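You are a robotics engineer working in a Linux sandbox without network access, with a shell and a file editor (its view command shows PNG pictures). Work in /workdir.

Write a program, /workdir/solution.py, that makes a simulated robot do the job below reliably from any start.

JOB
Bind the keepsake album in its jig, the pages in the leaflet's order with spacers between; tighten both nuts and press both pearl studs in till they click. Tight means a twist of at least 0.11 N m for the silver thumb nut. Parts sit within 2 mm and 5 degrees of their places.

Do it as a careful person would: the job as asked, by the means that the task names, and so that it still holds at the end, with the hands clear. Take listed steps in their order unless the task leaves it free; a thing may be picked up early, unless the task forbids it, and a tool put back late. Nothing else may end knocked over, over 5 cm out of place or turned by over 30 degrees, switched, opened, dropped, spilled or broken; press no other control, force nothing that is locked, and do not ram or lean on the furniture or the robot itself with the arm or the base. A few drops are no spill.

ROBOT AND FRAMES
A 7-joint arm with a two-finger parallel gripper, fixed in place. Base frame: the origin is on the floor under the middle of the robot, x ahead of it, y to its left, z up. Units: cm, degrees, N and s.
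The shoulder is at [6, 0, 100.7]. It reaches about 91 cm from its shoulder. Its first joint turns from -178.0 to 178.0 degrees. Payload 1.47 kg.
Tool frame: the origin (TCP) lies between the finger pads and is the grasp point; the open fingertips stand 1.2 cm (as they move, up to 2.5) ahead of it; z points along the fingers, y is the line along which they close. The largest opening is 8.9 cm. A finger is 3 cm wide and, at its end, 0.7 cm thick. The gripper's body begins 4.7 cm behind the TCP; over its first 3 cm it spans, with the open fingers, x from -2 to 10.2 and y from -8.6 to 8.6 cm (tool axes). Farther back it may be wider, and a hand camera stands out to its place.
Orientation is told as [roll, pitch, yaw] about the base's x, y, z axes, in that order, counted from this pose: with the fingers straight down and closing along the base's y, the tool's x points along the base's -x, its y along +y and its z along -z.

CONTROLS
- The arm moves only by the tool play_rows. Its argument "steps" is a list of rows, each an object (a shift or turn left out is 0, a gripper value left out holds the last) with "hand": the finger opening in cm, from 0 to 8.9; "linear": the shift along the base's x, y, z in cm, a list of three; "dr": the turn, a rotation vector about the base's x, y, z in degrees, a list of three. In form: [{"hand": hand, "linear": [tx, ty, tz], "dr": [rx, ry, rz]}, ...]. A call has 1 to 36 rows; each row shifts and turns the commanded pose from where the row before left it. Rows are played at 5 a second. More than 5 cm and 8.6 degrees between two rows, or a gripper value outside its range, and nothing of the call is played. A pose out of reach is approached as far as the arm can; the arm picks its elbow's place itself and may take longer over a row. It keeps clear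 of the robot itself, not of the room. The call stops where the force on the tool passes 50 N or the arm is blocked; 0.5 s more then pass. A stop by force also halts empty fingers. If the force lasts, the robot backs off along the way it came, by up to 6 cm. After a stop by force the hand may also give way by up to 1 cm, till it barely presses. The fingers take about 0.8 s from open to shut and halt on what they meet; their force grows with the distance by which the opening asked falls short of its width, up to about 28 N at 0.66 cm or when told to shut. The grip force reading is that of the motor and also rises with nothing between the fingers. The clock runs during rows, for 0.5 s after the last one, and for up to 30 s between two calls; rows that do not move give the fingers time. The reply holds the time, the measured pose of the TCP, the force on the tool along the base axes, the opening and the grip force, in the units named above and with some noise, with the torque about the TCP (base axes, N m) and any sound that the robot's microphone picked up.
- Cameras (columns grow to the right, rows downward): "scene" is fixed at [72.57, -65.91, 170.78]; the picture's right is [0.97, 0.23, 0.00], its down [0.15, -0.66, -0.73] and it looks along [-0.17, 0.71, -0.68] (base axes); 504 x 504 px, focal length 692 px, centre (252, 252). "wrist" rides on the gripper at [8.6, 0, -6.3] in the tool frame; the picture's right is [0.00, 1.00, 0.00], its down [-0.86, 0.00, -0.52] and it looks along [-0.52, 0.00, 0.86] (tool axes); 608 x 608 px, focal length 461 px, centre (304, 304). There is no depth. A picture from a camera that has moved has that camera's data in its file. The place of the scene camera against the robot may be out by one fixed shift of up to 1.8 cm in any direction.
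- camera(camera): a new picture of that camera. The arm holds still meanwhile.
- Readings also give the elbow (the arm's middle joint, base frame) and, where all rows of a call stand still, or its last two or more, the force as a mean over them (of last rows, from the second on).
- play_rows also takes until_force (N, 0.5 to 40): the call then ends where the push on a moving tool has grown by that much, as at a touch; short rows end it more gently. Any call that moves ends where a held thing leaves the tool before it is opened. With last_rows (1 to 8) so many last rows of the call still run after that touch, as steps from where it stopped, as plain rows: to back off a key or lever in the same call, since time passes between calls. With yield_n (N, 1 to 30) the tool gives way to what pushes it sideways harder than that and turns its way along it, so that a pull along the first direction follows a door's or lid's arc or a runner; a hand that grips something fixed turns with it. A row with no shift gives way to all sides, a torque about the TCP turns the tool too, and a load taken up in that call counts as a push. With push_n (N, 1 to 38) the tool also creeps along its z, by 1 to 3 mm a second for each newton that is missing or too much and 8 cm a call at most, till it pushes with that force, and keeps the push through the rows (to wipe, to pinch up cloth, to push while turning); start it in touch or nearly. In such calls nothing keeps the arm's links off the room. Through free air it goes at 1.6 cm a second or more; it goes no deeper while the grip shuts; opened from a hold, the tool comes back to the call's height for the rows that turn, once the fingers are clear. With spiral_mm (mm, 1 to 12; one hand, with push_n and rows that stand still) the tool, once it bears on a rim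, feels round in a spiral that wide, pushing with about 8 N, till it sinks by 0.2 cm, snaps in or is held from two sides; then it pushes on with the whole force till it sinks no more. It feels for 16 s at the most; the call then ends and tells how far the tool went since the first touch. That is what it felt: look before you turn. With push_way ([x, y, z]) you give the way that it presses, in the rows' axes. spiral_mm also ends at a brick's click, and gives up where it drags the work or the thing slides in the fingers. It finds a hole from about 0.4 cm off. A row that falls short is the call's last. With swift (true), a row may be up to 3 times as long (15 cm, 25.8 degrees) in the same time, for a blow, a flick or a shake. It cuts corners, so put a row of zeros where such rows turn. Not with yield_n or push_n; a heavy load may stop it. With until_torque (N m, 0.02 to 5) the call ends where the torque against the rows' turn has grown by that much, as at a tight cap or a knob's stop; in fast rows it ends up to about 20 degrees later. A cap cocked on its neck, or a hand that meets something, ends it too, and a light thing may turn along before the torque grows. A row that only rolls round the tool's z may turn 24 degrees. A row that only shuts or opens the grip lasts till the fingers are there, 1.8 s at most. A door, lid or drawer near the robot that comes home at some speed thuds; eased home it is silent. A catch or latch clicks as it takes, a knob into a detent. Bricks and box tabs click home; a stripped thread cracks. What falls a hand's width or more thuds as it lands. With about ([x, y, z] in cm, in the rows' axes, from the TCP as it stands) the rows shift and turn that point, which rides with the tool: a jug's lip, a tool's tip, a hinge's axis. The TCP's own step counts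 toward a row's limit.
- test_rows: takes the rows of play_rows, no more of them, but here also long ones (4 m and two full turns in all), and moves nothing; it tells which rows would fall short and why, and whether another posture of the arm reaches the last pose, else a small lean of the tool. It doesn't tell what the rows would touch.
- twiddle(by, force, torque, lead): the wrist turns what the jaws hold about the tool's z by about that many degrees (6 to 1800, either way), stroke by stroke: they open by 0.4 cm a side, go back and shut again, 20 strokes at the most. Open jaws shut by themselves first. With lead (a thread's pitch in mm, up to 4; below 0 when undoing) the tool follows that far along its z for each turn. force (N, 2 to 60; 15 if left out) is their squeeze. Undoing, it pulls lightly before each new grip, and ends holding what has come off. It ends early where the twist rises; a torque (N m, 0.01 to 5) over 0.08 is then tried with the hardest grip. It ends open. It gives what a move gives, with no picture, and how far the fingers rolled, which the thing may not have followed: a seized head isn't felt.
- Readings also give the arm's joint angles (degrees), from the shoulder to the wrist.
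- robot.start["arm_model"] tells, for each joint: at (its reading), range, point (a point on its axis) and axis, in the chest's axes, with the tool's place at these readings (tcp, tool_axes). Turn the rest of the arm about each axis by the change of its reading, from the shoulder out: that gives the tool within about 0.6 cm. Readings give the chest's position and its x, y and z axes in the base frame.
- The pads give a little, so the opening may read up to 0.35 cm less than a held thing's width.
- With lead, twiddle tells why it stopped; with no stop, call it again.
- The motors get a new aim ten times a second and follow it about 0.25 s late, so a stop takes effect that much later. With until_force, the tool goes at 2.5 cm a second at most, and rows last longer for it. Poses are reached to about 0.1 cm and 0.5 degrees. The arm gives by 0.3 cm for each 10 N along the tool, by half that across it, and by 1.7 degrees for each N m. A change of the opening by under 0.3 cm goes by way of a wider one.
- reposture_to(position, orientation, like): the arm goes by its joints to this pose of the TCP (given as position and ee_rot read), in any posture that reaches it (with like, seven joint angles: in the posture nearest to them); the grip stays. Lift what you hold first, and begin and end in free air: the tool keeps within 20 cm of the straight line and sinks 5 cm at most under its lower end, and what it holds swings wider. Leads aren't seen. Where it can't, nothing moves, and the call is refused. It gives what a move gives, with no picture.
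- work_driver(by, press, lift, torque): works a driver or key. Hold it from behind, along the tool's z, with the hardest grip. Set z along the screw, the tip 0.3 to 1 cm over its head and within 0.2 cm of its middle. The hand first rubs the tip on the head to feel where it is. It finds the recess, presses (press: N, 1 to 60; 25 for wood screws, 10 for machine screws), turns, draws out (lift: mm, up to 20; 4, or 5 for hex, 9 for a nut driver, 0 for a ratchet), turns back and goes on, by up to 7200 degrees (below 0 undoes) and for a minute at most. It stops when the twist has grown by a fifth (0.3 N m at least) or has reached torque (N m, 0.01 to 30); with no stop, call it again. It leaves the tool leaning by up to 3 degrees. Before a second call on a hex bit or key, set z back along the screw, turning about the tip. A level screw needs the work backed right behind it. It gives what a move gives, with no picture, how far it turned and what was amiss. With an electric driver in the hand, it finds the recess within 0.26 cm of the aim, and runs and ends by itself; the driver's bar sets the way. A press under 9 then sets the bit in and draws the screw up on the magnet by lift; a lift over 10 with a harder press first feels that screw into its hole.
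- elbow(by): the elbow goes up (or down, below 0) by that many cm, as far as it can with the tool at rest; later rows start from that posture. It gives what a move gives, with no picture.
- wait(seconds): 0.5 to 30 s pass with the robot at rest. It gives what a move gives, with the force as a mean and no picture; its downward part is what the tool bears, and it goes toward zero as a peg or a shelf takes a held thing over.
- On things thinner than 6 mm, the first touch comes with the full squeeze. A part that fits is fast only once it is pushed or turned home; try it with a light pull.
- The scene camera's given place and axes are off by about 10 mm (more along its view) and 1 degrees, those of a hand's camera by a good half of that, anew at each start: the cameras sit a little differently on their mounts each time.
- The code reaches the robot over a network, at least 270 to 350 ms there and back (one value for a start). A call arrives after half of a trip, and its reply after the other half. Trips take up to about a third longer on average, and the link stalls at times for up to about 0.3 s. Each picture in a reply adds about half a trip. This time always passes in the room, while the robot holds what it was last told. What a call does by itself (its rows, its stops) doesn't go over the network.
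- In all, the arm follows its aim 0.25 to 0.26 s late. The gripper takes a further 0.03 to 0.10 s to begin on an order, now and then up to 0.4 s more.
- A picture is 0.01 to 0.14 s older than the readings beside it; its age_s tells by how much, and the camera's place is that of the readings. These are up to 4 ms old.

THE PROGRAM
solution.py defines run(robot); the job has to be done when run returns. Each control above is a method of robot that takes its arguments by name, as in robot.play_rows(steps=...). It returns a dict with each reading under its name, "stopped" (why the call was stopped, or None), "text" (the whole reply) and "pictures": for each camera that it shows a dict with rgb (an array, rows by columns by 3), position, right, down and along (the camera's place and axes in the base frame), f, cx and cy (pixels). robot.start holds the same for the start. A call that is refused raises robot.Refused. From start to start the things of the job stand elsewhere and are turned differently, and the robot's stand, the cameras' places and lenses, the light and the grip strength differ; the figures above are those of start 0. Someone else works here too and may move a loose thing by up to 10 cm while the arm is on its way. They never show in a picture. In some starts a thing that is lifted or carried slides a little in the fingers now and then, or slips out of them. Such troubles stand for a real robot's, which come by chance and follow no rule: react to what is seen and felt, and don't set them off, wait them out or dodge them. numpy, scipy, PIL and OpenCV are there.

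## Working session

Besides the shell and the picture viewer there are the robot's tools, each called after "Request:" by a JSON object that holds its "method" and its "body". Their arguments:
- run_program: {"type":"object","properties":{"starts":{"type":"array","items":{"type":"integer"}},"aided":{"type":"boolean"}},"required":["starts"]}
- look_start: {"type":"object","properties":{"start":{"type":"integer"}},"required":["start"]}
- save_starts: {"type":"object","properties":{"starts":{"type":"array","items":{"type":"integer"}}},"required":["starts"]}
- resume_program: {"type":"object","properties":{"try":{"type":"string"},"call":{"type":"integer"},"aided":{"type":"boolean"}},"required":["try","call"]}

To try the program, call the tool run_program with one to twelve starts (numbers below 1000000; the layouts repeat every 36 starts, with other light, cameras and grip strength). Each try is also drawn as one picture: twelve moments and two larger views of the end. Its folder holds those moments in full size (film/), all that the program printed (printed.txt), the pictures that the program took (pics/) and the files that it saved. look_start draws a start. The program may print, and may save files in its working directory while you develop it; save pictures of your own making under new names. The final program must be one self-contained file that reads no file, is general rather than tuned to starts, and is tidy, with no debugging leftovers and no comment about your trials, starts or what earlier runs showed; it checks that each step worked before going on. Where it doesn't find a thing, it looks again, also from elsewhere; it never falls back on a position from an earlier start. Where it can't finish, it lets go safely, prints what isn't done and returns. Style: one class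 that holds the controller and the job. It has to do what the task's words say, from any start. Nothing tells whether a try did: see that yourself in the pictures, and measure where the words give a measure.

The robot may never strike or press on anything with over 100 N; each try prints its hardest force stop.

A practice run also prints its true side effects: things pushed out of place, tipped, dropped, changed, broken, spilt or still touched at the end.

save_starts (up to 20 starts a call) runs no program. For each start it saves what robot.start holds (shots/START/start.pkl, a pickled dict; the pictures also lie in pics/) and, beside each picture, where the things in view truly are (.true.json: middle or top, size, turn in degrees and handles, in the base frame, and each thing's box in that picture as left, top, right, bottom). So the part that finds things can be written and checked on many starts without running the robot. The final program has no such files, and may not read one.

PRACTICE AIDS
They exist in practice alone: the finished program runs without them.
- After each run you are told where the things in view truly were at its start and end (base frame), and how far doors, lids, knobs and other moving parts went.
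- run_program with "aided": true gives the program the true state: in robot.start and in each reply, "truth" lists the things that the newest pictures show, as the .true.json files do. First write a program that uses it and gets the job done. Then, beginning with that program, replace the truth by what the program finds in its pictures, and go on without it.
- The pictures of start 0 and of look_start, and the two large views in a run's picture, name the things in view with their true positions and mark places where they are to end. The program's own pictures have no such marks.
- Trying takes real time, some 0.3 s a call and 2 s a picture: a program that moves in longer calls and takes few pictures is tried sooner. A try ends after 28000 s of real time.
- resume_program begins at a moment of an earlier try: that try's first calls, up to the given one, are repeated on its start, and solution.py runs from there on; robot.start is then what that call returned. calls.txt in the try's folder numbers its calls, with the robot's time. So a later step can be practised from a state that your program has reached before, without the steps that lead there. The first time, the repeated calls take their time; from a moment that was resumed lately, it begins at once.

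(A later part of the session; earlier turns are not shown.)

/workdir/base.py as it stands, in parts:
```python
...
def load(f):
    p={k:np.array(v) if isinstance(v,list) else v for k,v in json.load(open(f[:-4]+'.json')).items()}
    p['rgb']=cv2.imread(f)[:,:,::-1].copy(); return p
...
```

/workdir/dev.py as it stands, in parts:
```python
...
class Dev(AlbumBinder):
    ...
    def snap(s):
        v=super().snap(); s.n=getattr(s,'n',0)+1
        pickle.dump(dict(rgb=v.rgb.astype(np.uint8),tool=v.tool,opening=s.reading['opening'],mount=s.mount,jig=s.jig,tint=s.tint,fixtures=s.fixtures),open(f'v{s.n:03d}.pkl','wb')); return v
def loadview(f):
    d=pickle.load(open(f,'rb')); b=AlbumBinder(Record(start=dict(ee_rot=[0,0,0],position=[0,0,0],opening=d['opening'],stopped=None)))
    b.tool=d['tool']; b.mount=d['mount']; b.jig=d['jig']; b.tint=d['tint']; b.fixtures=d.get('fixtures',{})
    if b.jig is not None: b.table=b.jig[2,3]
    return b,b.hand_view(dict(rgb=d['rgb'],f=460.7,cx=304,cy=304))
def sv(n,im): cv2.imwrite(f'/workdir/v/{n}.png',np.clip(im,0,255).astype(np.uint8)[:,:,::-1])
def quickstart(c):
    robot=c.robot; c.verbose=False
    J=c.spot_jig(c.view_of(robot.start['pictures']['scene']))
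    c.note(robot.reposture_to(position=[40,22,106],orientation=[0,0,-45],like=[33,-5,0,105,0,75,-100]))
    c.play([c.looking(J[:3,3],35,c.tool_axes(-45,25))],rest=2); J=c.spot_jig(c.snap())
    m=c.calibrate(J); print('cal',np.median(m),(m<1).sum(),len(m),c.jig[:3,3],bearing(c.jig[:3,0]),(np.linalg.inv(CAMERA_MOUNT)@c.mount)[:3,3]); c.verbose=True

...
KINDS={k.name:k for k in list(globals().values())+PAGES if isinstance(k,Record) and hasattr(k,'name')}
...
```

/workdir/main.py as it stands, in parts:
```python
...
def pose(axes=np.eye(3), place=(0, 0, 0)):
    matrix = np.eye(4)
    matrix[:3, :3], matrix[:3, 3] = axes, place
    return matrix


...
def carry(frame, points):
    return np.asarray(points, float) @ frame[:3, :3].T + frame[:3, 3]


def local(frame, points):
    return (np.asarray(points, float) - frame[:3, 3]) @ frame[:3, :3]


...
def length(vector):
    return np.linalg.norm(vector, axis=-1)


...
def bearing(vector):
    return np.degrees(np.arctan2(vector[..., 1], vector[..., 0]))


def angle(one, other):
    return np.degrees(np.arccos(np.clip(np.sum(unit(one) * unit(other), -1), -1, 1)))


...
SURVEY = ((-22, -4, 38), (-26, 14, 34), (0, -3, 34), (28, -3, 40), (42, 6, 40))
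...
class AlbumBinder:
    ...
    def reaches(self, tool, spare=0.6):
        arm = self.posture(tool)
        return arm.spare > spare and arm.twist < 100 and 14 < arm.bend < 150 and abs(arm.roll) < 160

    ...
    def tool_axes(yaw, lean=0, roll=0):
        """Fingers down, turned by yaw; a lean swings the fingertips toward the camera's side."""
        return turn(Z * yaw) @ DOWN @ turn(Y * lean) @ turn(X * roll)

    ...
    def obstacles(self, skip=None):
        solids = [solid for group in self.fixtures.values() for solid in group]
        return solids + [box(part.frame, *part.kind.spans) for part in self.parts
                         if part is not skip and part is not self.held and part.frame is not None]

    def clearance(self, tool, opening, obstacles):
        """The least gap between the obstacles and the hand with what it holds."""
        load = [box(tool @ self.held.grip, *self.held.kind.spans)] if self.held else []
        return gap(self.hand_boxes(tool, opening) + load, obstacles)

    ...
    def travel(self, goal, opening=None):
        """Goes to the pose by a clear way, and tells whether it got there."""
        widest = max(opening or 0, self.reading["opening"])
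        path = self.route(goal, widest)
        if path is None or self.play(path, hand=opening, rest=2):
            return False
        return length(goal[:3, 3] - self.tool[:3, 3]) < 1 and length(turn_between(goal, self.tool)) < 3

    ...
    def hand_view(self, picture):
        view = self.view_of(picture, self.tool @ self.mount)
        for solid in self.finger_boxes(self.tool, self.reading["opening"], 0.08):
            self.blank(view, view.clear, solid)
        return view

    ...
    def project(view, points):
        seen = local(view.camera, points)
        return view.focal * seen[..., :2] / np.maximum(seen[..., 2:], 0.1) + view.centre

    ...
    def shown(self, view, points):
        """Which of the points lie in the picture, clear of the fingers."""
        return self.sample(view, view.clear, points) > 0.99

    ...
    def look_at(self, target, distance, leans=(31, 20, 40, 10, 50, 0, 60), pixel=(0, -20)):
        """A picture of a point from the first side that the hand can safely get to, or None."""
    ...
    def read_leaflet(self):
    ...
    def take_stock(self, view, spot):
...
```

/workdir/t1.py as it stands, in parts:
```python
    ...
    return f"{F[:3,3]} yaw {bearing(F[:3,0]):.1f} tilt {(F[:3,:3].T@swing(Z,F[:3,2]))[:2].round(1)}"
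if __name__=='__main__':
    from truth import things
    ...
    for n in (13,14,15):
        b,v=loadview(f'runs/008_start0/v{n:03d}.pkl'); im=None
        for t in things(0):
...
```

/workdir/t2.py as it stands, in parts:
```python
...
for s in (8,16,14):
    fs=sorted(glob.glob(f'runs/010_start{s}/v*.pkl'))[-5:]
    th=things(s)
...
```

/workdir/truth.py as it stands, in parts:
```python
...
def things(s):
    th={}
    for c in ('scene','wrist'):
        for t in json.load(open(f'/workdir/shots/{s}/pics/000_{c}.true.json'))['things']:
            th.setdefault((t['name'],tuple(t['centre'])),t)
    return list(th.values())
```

View /workdir/v/m.png

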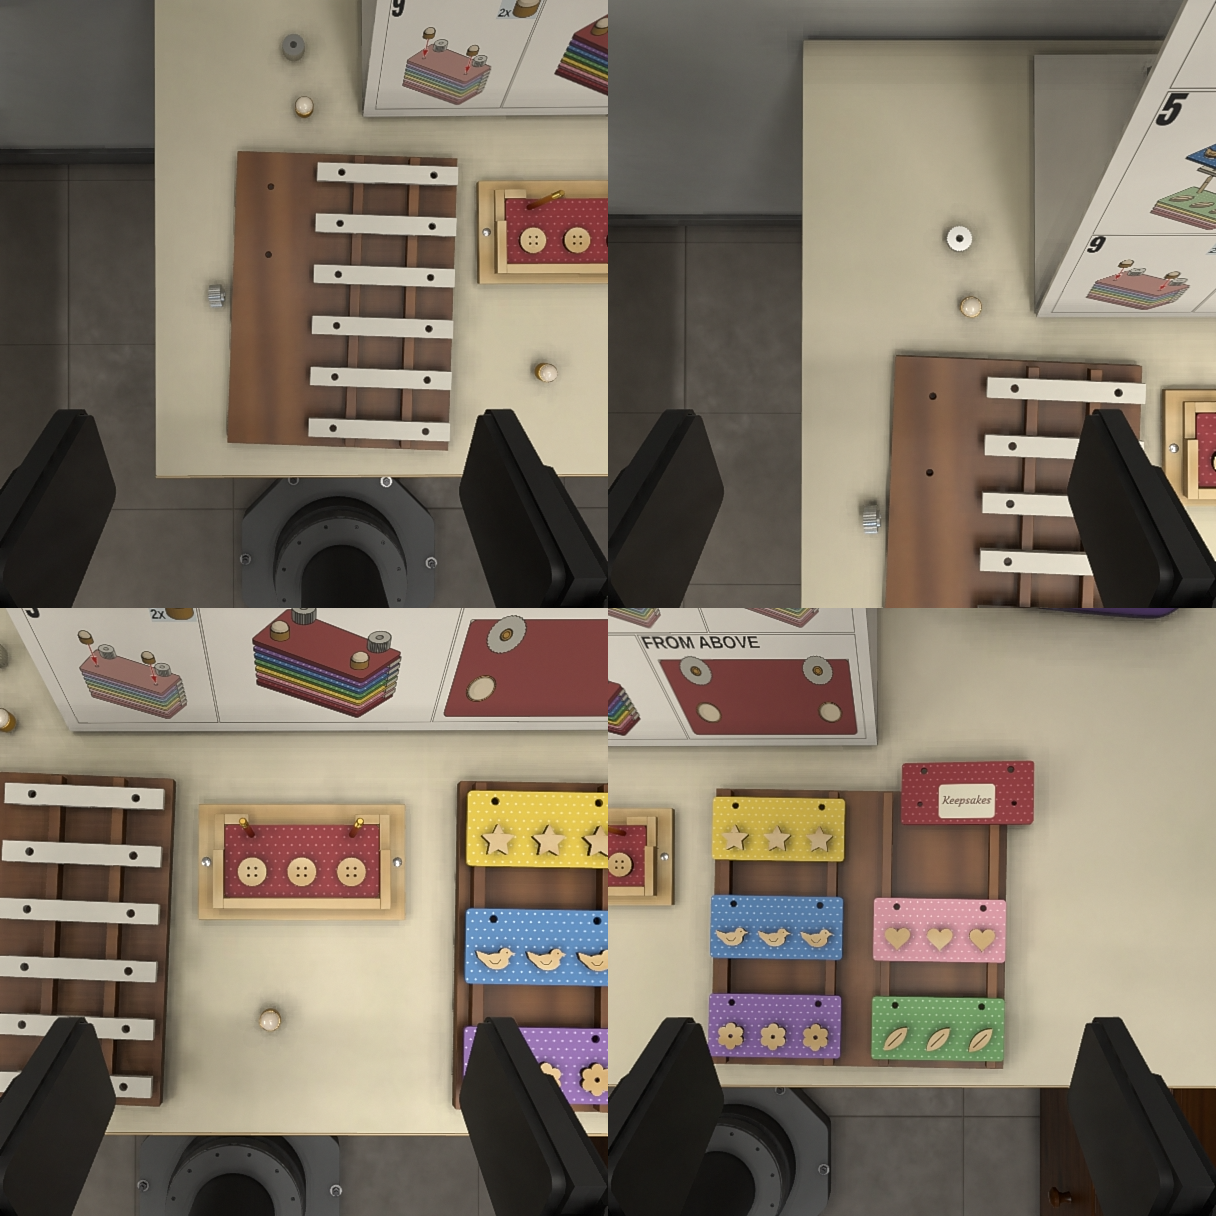

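```bash
cd /workdir && cat > t4.py <<'E'
from dev import *
import glob
ims=[]
def crop(f,p,r=2.5,n=300):
    b,v=loadview(f); q=b.project(v,np.array(p,float)); d=length(v.camera[:3,3]-p); w=r*460/d
    M=np.array([[2*w/n,0,q[0]-w],[0,2*w/n,q[1]-w]]); im=cv2.warpAffine(v.rgb,M,(n,n),flags=cv2.INTER_CUBIC|cv2.WARP_INVERSE_MAP)
    cv2.putText(im,f"{f[5:8]} {f[-7:-4]} d{d:.0f} e{angle(v.camera[:3,3]-p,Z):.0f}",(4,14),0,0.5,(255,0,0),1); return im
def mont(ims,c,name='m'):
    ims=list(ims)
    while len(ims)%c: ims.append(0*ims[0])
    sv(name,np.vstack([np.hstack(ims[i:i+c]) for i in range(0,len(ims),c)]))
if __name__=='__main__':
    from truth import things
    for n in (9,10,11,12): ims.append(crop(f'runs/008_start0/v{n:03d}.pkl',(53.1,20.7,74.8) if n<11 else (30.5,48.7,75.3)))
    for s in (8,14,16):
        for f in sorted(glob.glob(f'runs/010_start{s}/v*.pkl'))[-5:]:
            b,v=loadview(f)
            for t in things(s):
                if t['size'][0]<2 and b.shown(v,np.array([t['centre']]))[0] and (t['tilt'] or s==8): ims.append(crop(f,t['centre']))
    for n in range(101,107): ims.append(crop(f'runs/014_start34/v{n:03d}.pkl',(39.32,16.17,74.55)))
    mont(ims,5)
E
python3 t4.py
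```

```text
(no output)
```

View /workdir/v/m.png

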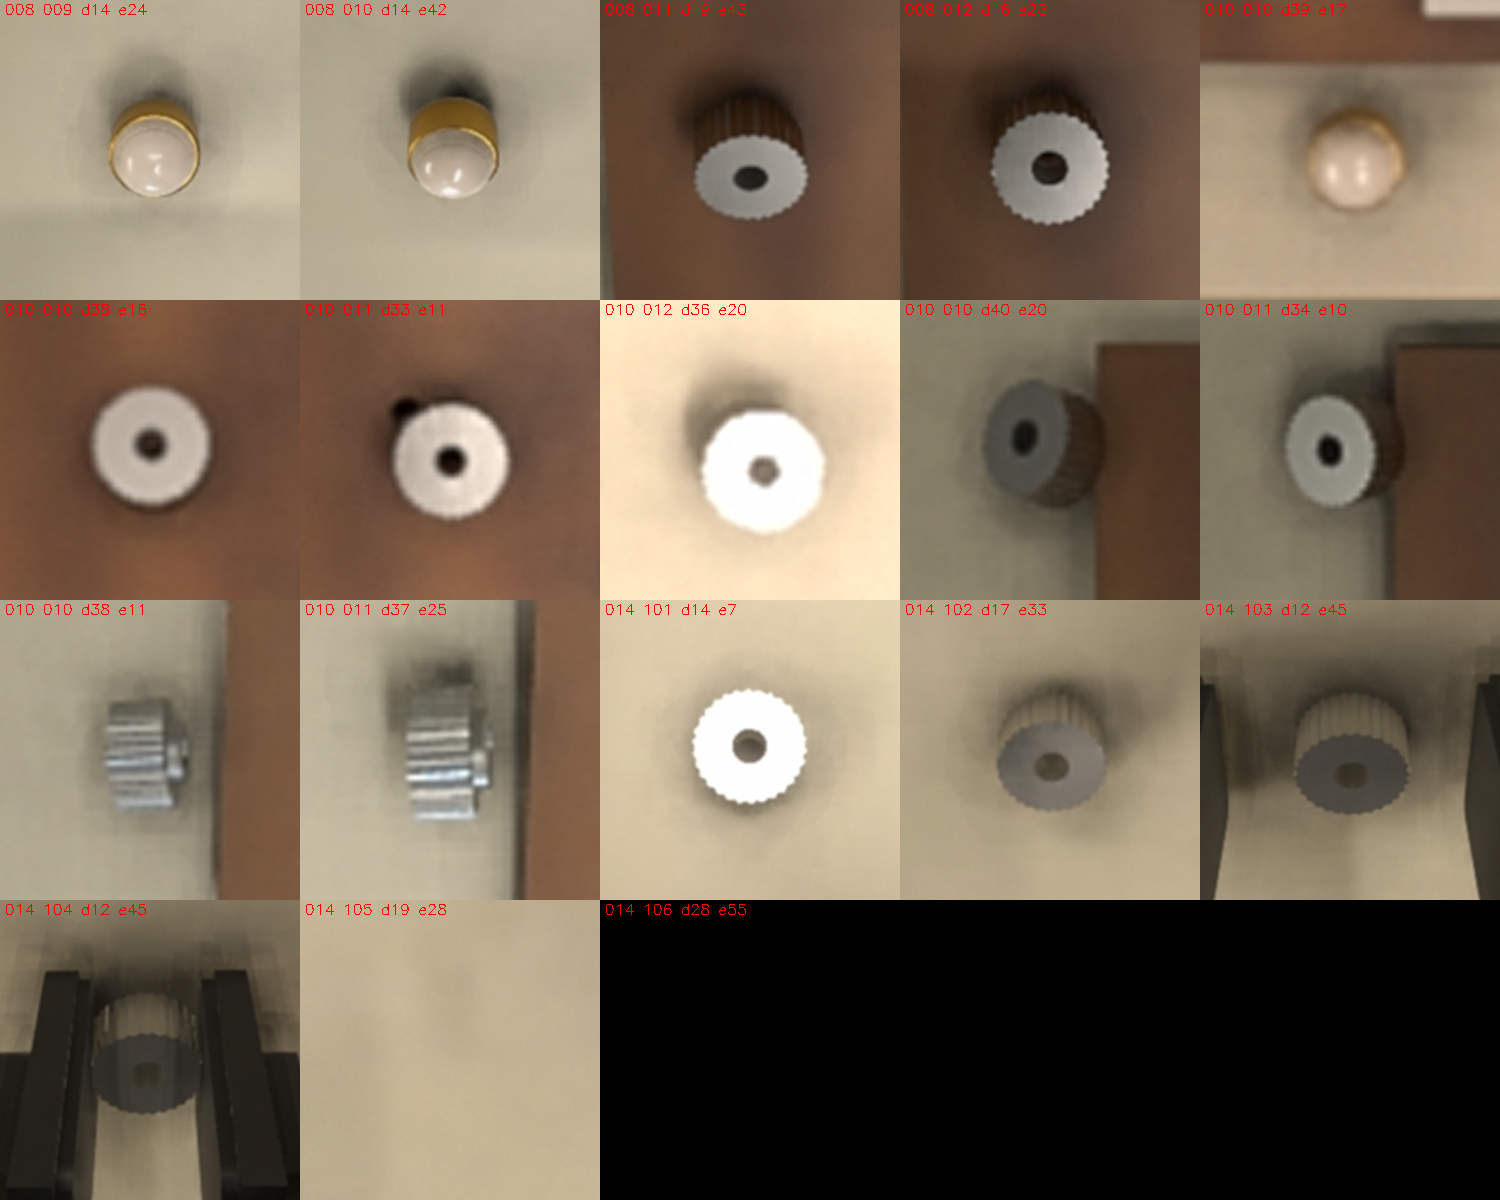

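```bash
cd /workdir && python3 - <<'E'
import re
s=open('dev.py').read()
s=s.replace("""        v=super().snap(); s.n=getattr(s,'n',0)+1
        pickle.dump(dict(""","""        r=s.robot.camera(camera='wrist'); v=s.hand_view(r['pictures']['wrist']); s.n=getattr(s,'n',0)+1; s.truth=r.get('truth',[])
        pickle.dump(dict(truth=s.truth,f=v.focal,centre=v.centre,parts=[(p.kind.name,p.frame,p.done) for p in s.parts],held=s.held and (s.held.kind.name,s.held.grip),""")
s=s.replace("return b,b.hand_view(dict(rgb=d['rgb'],f=460.7,cx=304,cy=304))","""b.truth=d.get('truth',[]); b.parts=[Record(kind=KINDS[n],frame=F,done=dn,doubt=0,grip=None) for n,F,dn in d.get('parts',[])]; b.d=d
    cx,cy=d.get('centre',np.array([303.5,303.5]))+0.5
    return b,b.hand_view(dict(rgb=d['rgb'],f=d.get('f',460.7),cx=cx,cy=cy))""")
open('dev.py','w').write(s)
E
cat > solution.py <<'E'
import sys; sys.path.insert(0,'/workdir')
from dev import *
def run(robot):
    c=Dev(robot); quickstart(c); c.verbose=False; J=c.jig
    order=c.read_leaflet(); small={}
    c.n=100
    for x,y,d in SURVEY:
        spot=carry(J,(x,y,0)); v=c.look_at(spot,d)
        if v:
            c.take_stock(v,spot)
            for t in c.truth:
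                if t['size'][0]<2.2: small[tuple(t['centre'])]=t
    print(len(c.parts),list(c.fixtures)[3:],[(t['name'][:3],local(J,p).round(0).tolist(),t['tilt']) for p,t in small.items()])
    for i,(p,t) in enumerate(small.items()):
        c.n=200+10*i; p=np.array(p); ahead=bearing(J[:3,0])-90
        v=c.look_at(p,17)
        for q in c.truth:
            if q['name']==t['name'] and length(q['centre']-p)<11 and tuple(q['centre']) not in small: p=np.array(q['centre']); print('moved'); c.look_at(p,17)
        k=0
        for side in (40,-40,90,-90,0,130):
            tool=pose(c.tool_axes(ahead+side),p+6*Z)
            if k<2 and c.reaches(tool) and c.clearance(tool,6,c.obstacles())>1 and c.travel(tool,6): c.snap(); k+=1
E
python3 -c "
import pickle
for s in range(0,36,4):
    st=pickle.load(open(f'/workdir/shots/{s}/start.pkl','rb')); print(st['position'],st['ee_rot'],st['joint angles'],st['pictures']['wrist']['f'])"
```

```text
[20.38, 29.36, 98.16] [-0.1, 0.0, 0.0] [63.0, -28.7, 0.8, 141.4, 0.4, 67.4, -116.4] 460.7
[20.99, 31.24, 105.14] [0.0, 0.0, 0.0] [61.4, -25.9, 2.3, 127.9, 1.0, 78.0, -116.7] 460.7
[28.69, 23.27, 100.43] [0.0, 0.0, 0.0] [44.6, -29.9, 0.9, 138.5, 0.5, 71.3, -134.8] 460.7
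[21.89, 30.14, 100.29] [0.0, 0.0, 0.0] [61.9, -26.5, 0.2, 136.2, 0.1, 70.3, -117.9] 460.7
[28.87, 31.57, 102.39] [0.0, 0.0, 0.0] [53.7, -17.1, 0.3, 125.0, 0.1, 72.1, -126.0] 460.7
[36.59, 13.96, 108.59] [0.0, 0.0, 0.0] [69.0, -34.1, -31.8, 122.7, -17.2, 87.4, -137.4] 460.7
[18.09, 33.56, 103.04] [0.0, -0.1, 0.0] [71.0, -23.7, -0.7, 129.6, -0.4, 74.2, -109.5] 460.7
[36.16, 15.04, 107.33] [0.0, 0.0, 0.0] [65.3, -32.6, -28.7, 125.0, -15.1, 84.5, -138.0] 460.7
[48.48, 21.57, 101.15] [0.0, 0.0, 0.0] [26.3, -0.1, 0.6, 109.7, 0.0, 70.4, -153.1] 460.7
```

Request:
{"method": "run_program", "body": {"starts": [72,73,77,80,82,86,88,98,100,103,104,87], "aided": true}}

```text
start 72: the program ran to its end; ended at 157 s after 63 calls; force stops 0; side effects: none; picture: runs/019_start72/film.png
truly, at the start (base frame, cm): spacer strip middle [33.7, 38.4, 75.8], turned -45.0 degrees; pink page middle [77.6, 9.2, 75.9], turned -46.0 degrees; spacer strip middle [36.6, 41.2, 75.8], turned -45.0 degrees; yellow page middle [74.1, 24.7, 75.9], turned -46.0 degrees; spacer strip middle [39.4, 44.0, 75.8], turned -45.0 degrees; green page middle [71.6, 3.5, 75.9], turned -46.0 degrees; spacer strip middle [42.3, 46.8, 75.8], turned -45.0 degrees; blue page middle [68.2, 19.0, 75.9], turned -46.0 degrees; spacer strip middle [45.1, 49.7, 75.8], turned -45.0 degrees; purple page middle [62.3, 13.3, 75.9], turned -46.0 degrees; spacer strip middle [48.0, 52.5, 75.8], turned -45.0 degrees; front cover middle [88.8, 16.9, 75.3], turned -71.0 degrees; silver thumb nut middle [30.5, 48.7, 75.3], turned 90.0 degrees; pearl stud middle [53.1, 20.7, 74.8], turned -13.0 degrees; silver thumb nut middle [34.7, 54.0, 75.3], turned 35.0 degrees; pearl stud middle [51.2, 61.0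, 74.8], turned 92.0 degrees
truly, at the end (base frame, cm): pink page middle [77.6, 9.2, 75.9], turned -46.0 degrees; spacer strip middle [36.6, 41.2, 75.8], turned -45.0 degrees; yellow page middle [74.1, 24.7, 75.9], turned -46.0 degrees; spacer strip middle [39.4, 44.0, 75.8], turned -45.0 degrees; green page middle [71.6, 3.5, 75.9], turned -46.0 degrees; spacer strip middle [42.3, 46.8, 75.8], turned -45.0 degrees; blue page middle [68.2, 19.0, 75.9], turned -46.0 degrees; spacer strip middle [45.1, 49.7, 75.8], turned -45.0 degrees; purple page middle [62.3, 13.3, 75.9], turned -46.0 degrees; spacer strip middle [48.0, 52.5, 75.8], turned -45.0 degrees; front cover middle [88.8, 16.9, 75.3], turned -71.0 degrees; pearl stud middle [53.1, 20.7, 74.8], turned -13.0 degrees; silver thumb nut middle [34.7, 54.0, 75.3], turned 35.0 degrees; pearl stud middle [51.2, 61.0, 74.8], turned 92.0 degrees; spacer rest middle [38.7, 47.6, 74.8], turned -45.0 degrees; back cover middle [55.9, 35.8, 77.2], turned -45.0 degrees
cal 0.1914086424535526 168 168 [55.8  35.73 73.96] -45.08673170856499 [-0.31 -0.27  0.01]
12 ['leaflet', 'spacer rest', 'page rest'] [('sil', [-27.0, -9.0, 1.0], 0), ('pea', [9.0, -13.0, 1.0], 0), ('sil', [-28.0, -2.0, 1.0], 0), ('pea', [-21.0, 15.0, 1.0], 0)]

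start 73: the program ran to its end; ended at 141 s after 56 calls; force stops 0; side effects: none; picture: runs/019_start73/film.png
truly, at the start (base frame, cm): spacer strip middle [35.2, 29.8, 75.8], turned -42.0 degrees; pink page middle [74.7, 1.4, 75.9], turned -45.0 degrees; spacer strip middle [37.9, 32.7, 75.8], turned -42.0 degrees; yellow page middle [70.8, 16.7, 75.9], turned -45.0 degrees; spacer strip middle [40.6, 35.7, 75.8], turned -42.0 degrees; green page middle [69.0, -4.5, 75.9], turned -45.0 degrees; spacer strip middle [43.3, 38.6, 75.8], turned -42.0 degrees; blue page middle [65.1, 10.9, 75.9], turned -45.0 degrees; spacer strip middle [46.0, 41.5, 75.8], turned -42.0 degrees; purple page middle [59.3, 5.1, 75.9], turned -45.0 degrees; spacer strip middle [48.7, 44.5, 75.8], turned -42.0 degrees; front cover middle [86.8, 6.4, 75.6], turned 76.0 degrees; silver thumb nut middle [45.6, 24.6, 74.5], turned -88.0 degrees; pearl stud middle [51.1, 17.5, 74.8], turned 71.0 degrees; silver thumb nut middle [57.2, 16.0, 74.5], turned -13.0 degrees; pearl stud middle [53.1, 57.2, 74.8], turned -2.0 degrees
truly, at the end (base frame, cm): spacer strip middle [35.2, 29.8, 75.8], turned -42.0 degrees; spacer strip middle [37.9, 32.7, 75.8], turned -42.0 degrees; yellow page middle [70.8, 16.7, 75.9], turned -45.0 degrees; spacer strip middle [40.6, 35.7, 75.8], turned -42.0 degrees; spacer strip middle [43.3, 38.6, 75.8], turned -42.0 degrees; blue page middle [65.1, 10.9, 75.9], turned -45.0 degrees; spacer strip middle [46.0, 41.5, 75.8], turned -42.0 degrees; purple page middle [59.3, 5.1, 75.9], turned -45.0 degrees; spacer strip middle [48.7, 44.5, 75.8], turned -42.0 degrees; silver thumb nut middle [45.6, 24.6, 74.5], turned -88.0 degrees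; pearl stud middle [51.1, 17.5, 74.8], turned 71.0 degrees; silver thumb nut middle [57.2, 16.0, 74.5], turned -13.0 degrees; pearl stud middle [53.1, 57.2, 74.8], turned -2.0 degrees; spacer rest middle [39.7, 39.2, 74.8], turned -42.0 degrees; back cover middle [55.9, 28.7, 77.2], turned -45.0 degrees; album leaflet middle [72.1, 40.7, 87.3], turned -45.0 degrees
cal 0.18907595590185622 192 192 [55.79 28.65 73.98] -44.9964733405966 [ 0.74 -0.22  0.3 ]
12 ['leaflet', 'spacer rest', 'page rest'] [('sil', [-4.0, -10.0, 1.0], 0), ('pea', [5.0, -11.0, 1.0], 0), ('sil', [10.0, -8.0, 1.0], 0), ('pea', [-22.0, 18.0, 1.0], 0)]

start 77: the program ran to its end; ended at 171 s after 61 calls; force stops 0; side effects: none; picture: runs/019_start77/film.png
truly, at the start (base frame, cm): spacer strip middle [30.8, 26.9, 75.8], turned -45.0 degrees; pink page middle [71.6, 0.2, 75.9], turned -45.0 degrees; spacer strip middle [33.6, 29.8, 75.8], turned -45.0 degrees; yellow page middle [67.8, 15.6, 75.9], turned -45.0 degrees; spacer strip middle [36.4, 32.6, 75.8], turned -45.0 degrees; green page middle [65.8, -5.6, 75.9], turned -45.0 degrees; spacer strip middle [39.2, 35.4, 75.8], turned -45.0 degrees; blue page middle [62.0, 9.8, 75.9], turned -45.0 degrees; spacer strip middle [42.1, 38.3, 75.8], turned -45.0 degrees; purple page middle [56.2, 4.0, 75.9], turned -45.0 degrees; spacer strip middle [44.9, 41.1, 75.8], turned -45.0 degrees; front cover middle [79.1, 7.4, 75.8], turned -66.0 degrees; silver thumb nut middle [46.0, 58.3, 74.5], turned -34.0 degrees; pearl stud middle [51.0, 14.2, 74.8], turned 143.0 degrees; silver thumb nut middle [41.1, 16.1, 74.5], turned -96.0 degrees; pearl stud middle [24.1, 39.1, 74.8], turned -161.0 degrees
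truly, at the end (base frame, cm): spacer strip middle [30.8, 26.9, 75.8], turned -45.0 degrees; pink page middle [71.6, 0.2, 75.9], turned -45.0 degrees; spacer strip middle [33.6, 29.8, 75.8], turned -45.0 degrees; yellow page middle [67.8, 15.6, 75.9], turned -45.0 degrees; spacer strip middle [36.4, 32.6, 75.8], turned -45.0 degrees; green page middle [65.8, -5.6, 75.9], turned -45.0 degrees; spacer strip middle [39.2, 35.4, 75.8], turned -45.0 degrees; blue page middle [62.0, 9.8, 75.9], turned -45.0 degrees; spacer strip middle [42.1, 38.3, 75.8], turned -45.0 degrees; purple page middle [56.2, 4.0, 75.9], turned -45.0 degrees; front cover middle [79.1, 7.4, 75.8], turned -66.0 degrees; silver thumb nut middle [46.0, 58.3, 74.5], turned -34.0 degrees; pearl stud middle [51.0, 14.2, 74.8], turned 143.0 degrees; silver thumb nut middle [41.1, 16.1, 74.5], turned -96.0 degrees; pearl stud middle [24.1, 39.1, 74.8], turned -161.0 degrees; spacer rest middle [35.6, 36.2, 74.8], turned -45.0 degrees
cal 0.15601333327680322 168 168 [52.26 25.1  73.96] -45.0251357036992 [ 0.99  0.79 -0.68]
12 ['leaflet', 'spacer rest', 'page rest'] [('sil', [-28.0, 19.0, 1.0], 0), ('pea', [7.0, -9.0, 1.0], 0), ('sil', [-2.0, -14.0, 1.0], 0), ('pea', [-30.0, -10.0, 1.0], 0)]

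start 80: the program ran to its end; ended at 140 s after 53 calls; force stops 0; side effects: none; picture: runs/019_start80/film.png
truly, at the start (base frame, cm): spacer strip middle [23.7, 34.0, 75.8], turned -45.0 degrees; pink page middle [67.2, 4.1, 75.9], turned -47.0 degrees; spacer strip middle [26.5, 36.8, 75.8], turned -45.0 degrees; yellow page middle [64.0, 19.6, 75.9], turned -47.0 degrees; spacer strip middle [29.3, 39.7, 75.8], turned -45.0 degrees; green page middle [61.2, -1.5, 75.9], turned -47.0 degrees; spacer strip middle [32.2, 42.5, 75.8], turned -45.0 degrees; blue page middle [58.0, 14.0, 75.9], turned -47.0 degrees; spacer strip middle [35.0, 45.3, 75.8], turned -45.0 degrees; purple page middle [51.9, 8.4, 75.9], turned -47.0 degrees; spacer strip middle [37.8, 48.2, 75.8], turned -45.0 degrees; front cover middle [82.9, 8.5, 75.1], turned -161.0 degrees; silver thumb nut middle [41.6, 17.9, 74.5], turned -82.0 degrees; pearl stud middle [16.7, 36.4, 74.8], turned 37.0 degrees; silver thumb nut middle [30.7, 53.0, 75.3], turned 88.0 degrees; pearl stud middle [15.7, 46.6, 74.8], turned -93.0 degrees
truly, at the end (base frame, cm): spacer strip middle [23.7, 34.0, 75.8], turned -45.0 degrees; pink page middle [67.2, 4.1, 75.9], turned -47.0 degrees; spacer strip middle [26.5, 36.8, 75.8], turned -45.0 degrees; yellow page middle [64.0, 19.6, 75.9], turned -47.0 degrees; spacer strip middle [29.3, 39.7, 75.8], turned -45.0 degrees; green page middle [61.2, -1.5, 75.9], turned -47.0 degrees; spacer strip middle [32.2, 42.5, 75.8], turned -45.0 degrees; blue page middle [58.0, 14.0, 75.9], turned -47.0 degrees; spacer strip middle [35.0, 45.3, 75.8], turned -45.0 degrees; purple page middle [51.9, 8.4, 75.9], turned -47.0 degrees;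 spacer strip middle [37.8, 48.2, 75.8], turned -45.0 degrees; front cover middle [82.9, 8.5, 75.1], turned -161.0 degrees; silver thumb nut middle [41.6, 17.9, 74.5], turned -82.0 degrees; pearl stud middle [16.7, 36.4, 74.8], turned 37.0 degrees; silver thumb nut middle [30.7, 53.0, 75.3], turned 88.0 degrees; pearl stud middle [15.7, 46.6, 74.8], turned -93.0 degrees
cal 0.18090264531318212 168 168 [45.18 32.19 74.01] -45.11679336269441 [-0.38 -0.65 -0.62]
12 ['leaflet', 'page rest'] [('sil', [8.0, -13.0, 0.0], 0), ('pea', [-23.0, -17.0, 1.0], 0), ('sil', [-25.0, 4.0, 1.0], 0), ('pea', [-31.0, -11.0, 1.0], 180)]

start 82: the program ran to its end; ended at 139 s after 49 calls; force stops 0; side effects: none; picture: runs/019_start82/film.png
truly, at the start (base frame, cm): spacer strip middle [36.6, 25.6, 75.8], turned -50.0 degrees; pink page middle [80.7, -1.5, 75.9], turned -44.0 degrees; spacer strip middle [39.7, 28.2, 75.8], turned -50.0 degrees; yellow page middle [76.6, 13.9, 75.9], turned -44.0 degrees; spacer strip middle [42.7, 30.8, 75.8], turned -50.0 degrees; green page middle [75.7, -9.0, 75.9], turned 161.0 degrees; spacer strip middle [45.8, 33.4, 75.8], turned -50.0 degrees; blue page middle [70.9, 7.9, 75.9], turned -44.0 degrees; spacer strip middle [48.8, 36.0, 75.8], turned -50.0 degrees; purple page middle [64.9, -0.2, 75.5], turned -145.0 degrees; spacer strip middle [51.9, 38.6, 75.8], turned -50.0 degrees; front cover middle [91.6, 6.8, 75.2], turned -134.0 degrees; silver thumb nut middle [55.6, 60.6, 74.5], turned -42.0 degrees; pearl stud middle [31.8, 42.0, 74.8], turned -161.0 degrees; silver thumb nut middle [27.2, 36.6, 74.5], turned -76.0 degrees; pearl stud middle [63.2, 31.5, 74.8], turned -148.0 degrees
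truly, at the end (base frame, cm): spacer strip middle [36.6, 25.6, 75.8], turned -50.0 degrees; pink page middle [80.7, -1.5, 75.9], turned -44.0 degrees; spacer strip middle [39.7, 28.2, 75.8], turned -50.0 degrees; yellow page middle [76.6, 13.9, 75.9], turned -44.0 degrees; spacer strip middle [42.7, 30.8, 75.8], turned -50.0 degrees; green page middle [75.7, -9.0, 75.9], turned 161.0 degrees; spacer strip middle [45.8, 33.4, 75.8], turned -50.0 degrees; blue page middle [70.9, 7.9, 75.9], turned -44.0 degrees; spacer strip middle [48.8, 36.0, 75.8], turned -50.0 degrees; purple page middle [64.9, -0.2, 75.5], turned -145.0 degrees; spacer strip middle [51.9, 38.6, 75.8], turned -50.0 degrees; front cover middle [91.6, 6.8, 75.2], turned -134.0 degrees; silver thumb nut middle [55.6, 60.6, 74.5], turned -42.0 degrees; pearl stud middle [31.8, 42.0, 74.8], turned -161.0 degrees; silver thumb nut middle [27.2, 36.6, 74.5], turned -76.0 degrees; pearl stud middle [63.2, 31.5, 74.8], turned -148.0 degrees
cal 0.10377727636526402 192 192 [59.33 25.12 73.97] -44.92212738734543 [-0.42 -0.13  0.69]
12 ['leaflet', 'spacer rest', 'page rest'] [('pea', [-31.0, -7.0, 1.0], 0), ('sil', [-31.0, -15.0, 1.0], 0), ('pea', [-2.0, 7.0, 1.0], 0), ('sil', [-28.0, 22.0, 1.0], 0)]

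start 86: the program ran to its end; ended at 138 s after 51 calls; force stops 0; side effects: none; picture: runs/019_start86/film.png
truly, at the start (base frame, cm): spacer strip middle [30.8, 26.9, 75.8], turned -45.0 degrees; pink page middle [68.8, 1.1, 75.9], turned -51.0 degrees; spacer strip middle [33.6, 29.8, 75.8], turned -45.0 degrees; yellow page middle [66.7, 16.8, 75.9], turned -51.0 degrees; spacer strip middle [36.4, 32.6, 75.8], turned -45.0 degrees; green page middle [60.8, -4.3, 75.9], turned 113.0 degrees; spacer strip middle [39.2, 35.4, 75.8], turned -45.0 degrees; blue page middle [60.3, 11.7, 75.9], turned -51.0 degrees; spacer strip middle [42.1, 38.3, 75.8], turned -45.0 degrees; purple page middle [53.9, 6.6, 75.9], turned -51.0 degrees; spacer strip middle [44.9, 41.1, 75.8], turned -45.0 degrees; front cover middle [80.0, 8.7, 75.2], turned 73.0 degrees; silver thumb nut middle [36.0, 50.2, 74.8], turned -119.0 degrees; pearl stud middle [45.1, 47.8, 74.8], turned 119.0 degrees; silver thumb nut middle [45.6, 23.4, 74.5], turned 61.0 degrees; pearl stud middle [50.3, 16.2, 74.8], turned -94.0 degrees
truly, at the end (base frame, cm): spacer strip middle [30.8, 26.9, 75.8], turned -45.0 degrees; pink page middle [68.8, 1.1, 75.9], turned -51.0 degrees; spacer strip middle [33.6, 29.8, 75.8], turned -45.0 degrees; yellow page middle [66.7, 16.8, 75.9], turned -51.0 degrees; spacer strip middle [36.4, 32.6, 75.8], turned -45.0 degrees; green page middle [60.8, -4.3, 75.9], turned 113.0 degrees; spacer strip middle [39.2, 35.4, 75.8], turned -45.0 degrees; blue page middle [60.3, 11.7, 75.9], turned -51.0 degrees; spacer strip middle [42.1, 38.3, 75.8], turned -45.0 degrees; purple page middle [53.9, 6.6, 75.9], turned -51.0 degrees;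 spacer strip middle [44.9, 41.1, 75.8], turned -45.0 degrees; silver thumb nut middle [36.0, 50.2, 74.8], turned -119.0 degrees; pearl stud middle [45.1, 47.8, 74.8], turned 119.0 degrees; silver thumb nut middle [38.0, 22.4, 74.5], turned 57.0 degrees; pearl stud middle [50.3, 16.2, 74.8], turned -94.0 degrees; back cover middle [52.3, 25.2, 77.2], turned -45.0 degrees
cal 0.2077359333857629 168 168 [52.26 25.11 74.  ] -45.05081359517184 [ 0.47 -0.22 -0.19]
12 ['leaflet', 'spacer rest'] [('sil', [-29.0, 6.0, 1.0], 31), ('pea', [-21.0, 11.0, 1.0], 0), ('sil', [-3.0, -6.0, 0.0], 0), ('pea', [5.0, -8.0, 1.0], 0)]

start 88: the program ran to its end; ended at 134 s after 54 calls; force stops 0; side effects: none; picture: runs/019_start88/film.png
truly, at the start (base frame, cm): spacer strip middle [33.6, 36.0, 75.8], turned -47.0 degrees; pink page middle [73.0, 9.8, 75.9], turned -46.0 degrees; spacer strip middle [36.5, 38.7, 75.8], turned -47.0 degrees; yellow page middle [69.4, 25.3, 75.9], turned -46.0 degrees; spacer strip middle [39.5, 41.4, 75.8], turned -47.0 degrees; green page middle [67.1, 4.1, 75.9], turned -46.0 degrees; spacer strip middle [42.4, 44.1, 75.8], turned -47.0 degrees; blue page middle [63.5, 19.6, 75.9], turned -46.0 degrees; spacer strip middle [45.3, 46.9, 75.8], turned -47.0 degrees; purple page middle [57.6, 13.9, 75.9], turned -46.0 degrees; spacer strip middle [48.3, 49.6, 75.8], turned -47.0 degrees; front cover middle [82.7, 16.3, 75.6], turned -46.0 degrees; silver thumb nut middle [50.6, 62.3, 74.5], turned 95.0 degrees; pearl stud middle [46.2, 29.3, 74.8], turned -73.0 degrees; silver thumb nut middle [32.0, 52.5, 74.9], turned 49.0 degrees; pearl stud middle [47.8, 58.3, 74.8], turned 52.0 degrees
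truly, at the end (base frame, cm): spacer strip middle [33.6, 36.0, 75.8], turned -47.0 degrees; pink page middle [73.0, 9.8, 75.9], turned -46.0 degrees; spacer strip middle [36.5, 38.7, 75.8], turned -47.0 degrees; yellow page middle [69.4, 25.3, 75.9], turned -46.0 degrees; spacer strip middle [39.5, 41.4, 75.8], turned -47.0 degrees; green page middle [67.1, 4.1, 75.9], turned -46.0 degrees; spacer strip middle [42.4, 44.1, 75.8], turned -47.0 degrees; blue page middle [63.5, 19.6, 75.9], turned -46.0 degrees; spacer strip middle [45.3, 46.9, 75.8], turned -47.0 degrees; purple page middle [57.6, 13.9, 75.9], turned -46.0 degrees; spacer strip middle [48.3, 49.6, 75.8], turned -47.0 degrees; front cover middle [82.7, 16.3, 75.6], turned -46.0 degrees; silver thumb nut middle [50.6, 62.3, 74.5], turned 95.0 degrees; pearl stud middle [46.2, 29.3, 74.8], turned -73.0 degrees; silver thumb nut middle [32.0, 52.5, 74.9], turned 49.0 degrees; pearl stud middle [47.8, 58.3, 74.8], turned 52.0 degrees
cal 0.08693974571964702 168 168 [55.79 35.72 73.98] -45.013367237309026 [ 0.52 -0.28  0.4 ]
13 ['leaflet', 'spacer rest'] [('sil', [-22.0, 15.0, 1.0], 0), ('pea', [-2.0, -11.0, 1.0], 0), ('sil', [-29.0, -5.0, 1.0], 90), ('pea', [-22.0, 10.0, 1.0], 0)]

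start 98: the program ran to its end; ended at 132 s after 47 calls; force stops 0; side effects: none; picture: runs/019_start98/film.png
truly, at the start (base frame, cm): spacer strip middle [35.1, 15.2, 75.8], turned -42.0 degrees; pink page middle [73.7, -11.6, 75.9], turned -49.0 degrees; spacer strip middle [37.8, 18.1, 75.8], turned -42.0 degrees; yellow page middle [71.1, 4.1, 75.9], turned -49.0 degrees; spacer strip middle [40.4, 21.1, 75.8], turned -42.0 degrees; green page middle [67.5, -16.9, 75.9], turned -49.0 degrees; spacer strip middle [43.1, 24.1, 75.8], turned -42.0 degrees; blue page middle [63.5, -0.2, 75.9], turned 149.0 degrees; spacer strip middle [45.8, 27.0, 75.8], turned -42.0 degrees; purple page middle [56.1, -6.3, 75.7], turned 129.0 degrees; spacer strip middle [48.5, 30.0, 75.8], turned -42.0 degrees; front cover middle [86.2, -2.9, 74.2], turned -58.0 degrees; silver thumb nut middle [61.1, 18.2, 74.5], turned 95.0 degrees; silver thumb nut middle [34.7, 30.1, 75.3], turned 65.0 degrees; pearl stud middle [46.7, 39.6, 74.8], turned 145.0 degrees; back cover middle [55.9, 14.6, 77.2], turned -45.0 degrees
truly, at the end (base frame, cm): spacer strip middle [35.1, 15.2, 75.8], turned -42.0 degrees; pink page middle [73.7, -11.6, 75.9], turned -49.0 degrees; spacer strip middle [37.8, 18.1, 75.8], turned -42.0 degrees; yellow page middle [71.1, 4.1, 75.9], turned -49.0 degrees; spacer strip middle [40.4, 21.1, 75.8], turned -42.0 degrees; green page middle [67.5, -16.9, 75.9], turned -49.0 degrees; spacer strip middle [43.1, 24.1, 75.8], turned -42.0 degrees; blue page middle [63.5, -0.2, 75.9], turned 149.0 degrees; spacer strip middle [45.8, 27.0, 75.8], turned -42.0 degrees; purple page middle [56.1, -6.3, 75.7], turned 129.0 degrees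; spacer strip middle [48.5, 30.0, 75.8], turned -42.0 degrees; front cover middle [86.2, -2.9, 74.2], turned -58.0 degrees; silver thumb nut middle [67.6, 12.6, 74.5], turned 92.0 degrees; pearl stud middle [54.0, 45.4, 74.8], turned 4.0 degrees; silver thumb nut middle [34.7, 30.1, 75.3], turned 65.0 degrees; pearl stud middle [46.7, 39.6, 74.8], turned 145.0 degrees
cal 0.18677051705519432 192 192 [55.8  14.51 73.97] -44.97060965508422 [-0.42 -0.25  0.24]
12 ['leaflet', 'spacer rest', 'page rest'] [('sil', [1.0, 6.0, 1.0], 0), ('sil', [-26.0, -4.0, 1.0], 0), ('pea', [-24.0, 11.0, 1.0], 0), ('pea', [-23.0, 21.0, 1.0], 0)]
moved

start 100: the program ran to its end; ended at 125 s after 47 calls; force stops 0; side effects: none; picture: runs/019_start100/film.png
truly, at the start (base frame, cm): spacer strip middle [33.8, 24.8, 75.8], turned -46.0 degrees; pink page middle [75.0, -6.2, 75.9], turned -47.0 degrees; spacer strip middle [36.7, 27.6, 75.8], turned -46.0 degrees; yellow page middle [71.7, 9.3, 75.9], turned -47.0 degrees; spacer strip middle [39.6, 30.4, 75.8], turned -46.0 degrees; green page middle [69.7, -13.1, 75.9], turned 147.0 degrees; spacer strip middle [42.5, 33.1, 75.8], turned -46.0 degrees; blue page middle [65.7, 3.7, 75.9], turned -47.0 degrees; spacer strip middle [45.4, 35.9, 75.8], turned -46.0 degrees; purple page middle [57.5, 1.0, 75.9], turned 148.0 degrees; spacer strip middle [48.3, 38.7, 75.8], turned -46.0 degrees; front cover middle [89.3, 1.3, 74.2], turned -72.0 degrees; silver thumb nut middle [43.3, 20.0, 74.5], turned -3.0 degrees; pearl stud middle [50.2, 50.6, 74.8], turned 136.0 degrees; silver thumb nut middle [56.9, 55.4, 74.5], turned -106.0 degrees; pearl stud middle [39.4, 17.3, 74.8], turned 69.0 degrees
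truly, at the end (base frame, cm): spacer strip middle [33.8, 24.8, 75.8], turned -46.0 degrees; pink page middle [75.0, -6.2, 75.9], turned -47.0 degrees; spacer strip middle [36.7, 27.6, 75.8], turned -46.0 degrees; yellow page middle [71.7, 9.3, 75.9], turned -47.0 degrees; spacer strip middle [39.6, 30.4, 75.8], turned -46.0 degrees; green page middle [69.7, -13.1, 75.9], turned 147.0 degrees; spacer strip middle [42.5, 33.1, 75.8], turned -46.0 degrees; blue page middle [65.7, 3.7, 75.9], turned -47.0 degrees; spacer strip middle [45.4, 35.9, 75.8], turned -46.0 degrees; purple page middle [57.5, 1.0, 75.9], turned 148.0 degrees; spacer strip middle [48.3, 38.7, 75.8], turned -46.0 degrees; front cover middle [89.3, 1.3, 74.2], turned -72.0 degrees; silver thumb nut middle [43.3, 20.0, 74.5], turned -3.0 degrees; pearl stud middle [50.2, 50.6, 74.8], turned 136.0 degrees; silver thumb nut middle [56.9, 55.4, 74.5], turned -106.0 degrees; pearl stud middle [39.4, 17.3, 74.8], turned 69.0 degrees
cal 0.2493630329570351 192 192 [55.79 21.58 73.99] -44.99422949015766 [-0.35  0.18 -0.04]
12 ['leaflet', 'page rest'] [('sil', [-8.0, -10.0, 1.0], 0), ('pea', [-24.0, 17.0, 1.0], 0), ('pea', [-9.0, -15.0, 1.0], 0), ('sil', [-23.0, 25.0, 1.0], 0)]

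start 103: the program ran to its end; ended at 135 s after 49 calls; force stops 0; side effects: none; picture: runs/019_start103/film.png
truly, at the start (base frame, cm): spacer strip middle [41.4, 30.5, 75.8], turned -45.0 degrees; pink page middle [83.8, -0.1, 75.9], turned -42.0 degrees; spacer strip middle [44.2, 33.3, 75.8], turned -45.0 degrees; yellow page middle [79.2, 15.1, 75.9], turned -42.0 degrees; spacer strip middle [47.0, 36.1, 75.8], turned -45.0 degrees; green page middle [78.4, -6.2, 75.9], turned -42.0 degrees; spacer strip middle [49.8, 39.0, 75.8], turned -45.0 degrees; blue page middle [73.8, 9.0, 75.9], turned -42.0 degrees; spacer strip middle [52.7, 41.8, 75.8], turned -45.0 degrees; purple page middle [68.3, 2.9, 75.9], turned -42.0 degrees; spacer strip middle [55.5, 44.6, 75.8], turned -45.0 degrees; front cover middle [56.9, 20.6, 74.2], turned -11.0 degrees; silver thumb nut middle [46.3, 22.7, 74.5], turned -81.0 degrees; pearl stud middle [62.5, 59.0, 74.8], turned -91.0 degrees; silver thumb nut middle [32.2, 32.7, 74.5], turned 162.0 degrees; pearl stud middle [31.3, 41.7, 74.8], turned 67.0 degrees
truly, at the end (base frame, cm): spacer strip middle [41.4, 30.5, 75.8], turned -45.0 degrees; pink page middle [83.8, -0.1, 75.9], turned -42.0 degrees; spacer strip middle [44.2, 33.3, 75.8], turned -45.0 degrees; yellow page middle [79.2, 15.1, 75.9], turned -42.0 degrees; green page middle [78.4, -6.2, 75.9], turned -42.0 degrees; blue page middle [73.8, 9.0, 75.9], turned -42.0 degrees; spacer strip middle [52.7, 41.8, 75.8], turned -45.0 degrees; purple page middle [68.3, 2.9, 75.9], turned -42.0 degrees; spacer strip middle [55.5, 44.6, 75.8], turned -45.0 degrees; front cover middle [56.9, 20.6, 74.2], turned -11.0 degrees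; silver thumb nut middle [46.3, 22.7, 74.5], turned -81.0 degrees; pearl stud middle [62.5, 59.0, 74.8], turned -91.0 degrees; silver thumb nut middle [32.2, 32.7, 74.5], turned 162.0 degrees; pearl stud middle [31.3, 41.7, 74.8], turned 67.0 degrees; spacer rest middle [46.2, 39.7, 74.8], turned -45.0 degrees; back cover middle [62.9, 28.7, 77.2], turned -45.0 degrees
cal 0.13612954343332717 168 168 [62.85 28.65 73.97] -44.99764043285516 [ 0.21  0.06 -0.29]
12 ['leaflet', 'spacer rest', 'page rest'] [('sil', [-7.0, -16.0, 1.0], 0), ('pea', [-22.0, 21.0, 1.0], 0), ('sil', [-25.0, -19.0, 1.0], 0), ('pea', [-32.0, -13.0, 1.0], 0)]

start 104: the program ran to its end; ended at 139 s after 56 calls; force stops 0; side effects: none; picture: runs/019_start104/film.png
truly, at the start (base frame, cm): spacer strip middle [26.1, 23.5, 75.8], turned -37.0 degrees; pink page middle [69.5, -6.3, 75.9], turned -48.0 degrees; spacer strip middle [28.5, 26.7, 75.8], turned -37.0 degrees; yellow page middle [66.6, 9.3, 75.9], turned -48.0 degrees; spacer strip middle [30.9, 29.8, 75.8], turned -37.0 degrees; spacer strip middle [33.4, 33.0, 75.8], turned -37.0 degrees; blue page middle [60.5, 3.9, 75.9], turned -48.0 degrees; spacer strip middle [35.8, 36.2, 75.8], turned -37.0 degrees; purple page middle [54.4, -1.6, 75.9], turned -48.0 degrees; spacer strip middle [38.3, 39.4, 75.8], turned -37.0 degrees; front cover middle [41.5, 12.5, 74.2], turned -166.0 degrees; silver thumb nut middle [45.9, 53.3, 74.5], turned -2.0 degrees; pearl stud middle [42.5, 51.5, 74.8], turned -129.0 degrees; silver thumb nut middle [35.4, 20.3, 74.5], turned -112.0 degrees; pearl stud middle [46.7, 31.5, 74.8], turned 144.0 degrees; album leaflet middle [64.4, 34.3, 87.3], turned -44.0 degrees
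truly, at the end (base frame, cm): spacer strip middle [26.1, 23.5, 75.8], turned -37.0 degrees; pink page middle [69.5, -6.3, 75.9], turned -48.0 degrees; spacer strip middle [28.5, 26.7, 75.8], turned -37.0 degrees; yellow page middle [66.6, 9.3, 75.9], turned -48.0 degrees; spacer strip middle [30.9, 29.8, 75.8], turned -37.0 degrees; spacer strip middle [33.4, 33.0, 75.8], turned -37.0 degrees; blue page middle [60.5, 3.9, 75.9], turned -48.0 degrees; spacer strip middle [35.8, 36.2, 75.8], turned -37.0 degrees; purple page middle [54.4, -1.6, 75.9], turned -48.0 degrees; spacer strip middle [38.3, 39.4, 75.8], turned -37.0 degrees; front cover middle [41.5, 12.5, 74.2], turned -166.0 degrees; silver thumb nut middle [45.9, 53.3, 74.5], turned -2.0 degrees; pearl stud middle [42.5, 51.5, 74.8], turned -129.0 degrees; silver thumb nut middle [35.4, 20.3, 74.5], turned -112.0 degrees; pearl stud middle [54.6, 27.5, 74.4], turned -180.0 degrees; back cover middle [48.8, 21.6, 77.2], turned -45.0 degrees
cal 0.13784274904688232 168 168 [48.73 21.57 74.02] -44.94644626296959 [-0.09  0.03  0.72]
12 ['leaflet', 'spacer rest', 'page rest'] [('sil', [-24.0, 20.0, 0.0], 0), ('pea', [-26.0, 17.0, 1.0], 0), ('sil', [-9.0, -10.0, 0.0], 0), ('pea', [-8.0, 6.0, 1.0], 0)]

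start 87: the program ran to its end; ended at 146 s after 55 calls; force stops 0; side effects: none; picture: runs/019_start87/film.png
truly, at the start (base frame, cm): spacer strip middle [31.7, 15.3, 75.8], turned -45.0 degrees; pink page middle [74.1, -10.5, 75.9], turned -43.0 degrees; spacer strip middle [34.6, 18.1, 75.8], turned -45.0 degrees; yellow page middle [69.8, 4.8, 75.9], turned -43.0 degrees; spacer strip middle [37.4, 21.0, 75.8], turned -45.0 degrees; green page middle [68.5, -16.5, 75.9], turned -43.0 degrees; spacer strip middle [40.2, 23.8, 75.8], turned -45.0 degrees; blue page middle [64.2, -1.2, 75.9], turned -43.0 degrees; spacer strip middle [43.0, 26.6, 75.8], turned -45.0 degrees; purple page middle [58.6, -7.2, 75.9], turned -43.0 degrees; spacer strip middle [45.9, 29.5, 75.8], turned -45.0 degrees; front cover middle [86.4, -3.3, 75.3], turned -175.0 degrees; silver thumb nut middle [48.4, 9.0, 74.5], turned -28.0 degrees; pearl stud middle [53.1, 24.8, 74.8], turned 44.0 degrees; silver thumb nut middle [53.1, 2.6, 74.5], turned 130.0 degrees; pearl stud middle [26.3, 32.0, 74.8], turned 34.0 degrees
truly, at the end (base frame, cm): spacer strip middle [31.7, 15.3, 75.8], turned -45.0 degrees; pink page middle [74.1, -10.5, 75.9], turned -43.0 degrees; spacer strip middle [34.6, 18.1, 75.8], turned -45.0 degrees; yellow page middle [69.8, 4.8, 75.9], turned -43.0 degrees; spacer strip middle [37.4, 21.0, 75.8], turned -45.0 degrees; green page middle [68.5, -16.5, 75.9], turned -43.0 degrees; spacer strip middle [40.2, 23.8, 75.8], turned -45.0 degrees; blue page middle [64.2, -1.2, 75.9], turned -43.0 degrees; spacer strip middle [43.0, 26.6, 75.8], turned -45.0 degrees; purple page middle [58.6, -7.2, 75.9], turned -43.0 degrees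; spacer strip middle [45.9, 29.5, 75.8], turned -45.0 degrees; front cover middle [86.4, -3.3, 75.3], turned -175.0 degrees; silver thumb nut middle [48.4, 9.0, 74.5], turned -28.0 degrees; pearl stud middle [53.1, 24.8, 74.8], turned 44.0 degrees; silver thumb nut middle [53.1, 2.6, 74.5], turned 130.0 degrees; pearl stud middle [26.3, 32.0, 74.8], turned 34.0 degrees
cal 0.13143094080515993 192 192 [55.8  14.5  73.98] -44.92930188804575 [-0.52 -0.53  1.35]
12 ['leaflet', 'spacer rest', 'page rest'] [('sil', [-1.0, -9.0, 1.0], 0), ('pea', [-9.0, 5.0, 1.0], 0), ('sil', [6.0, -10.0, 1.0], 0), ('pea', [-33.0, -8.0, 1.0], 0)]
```

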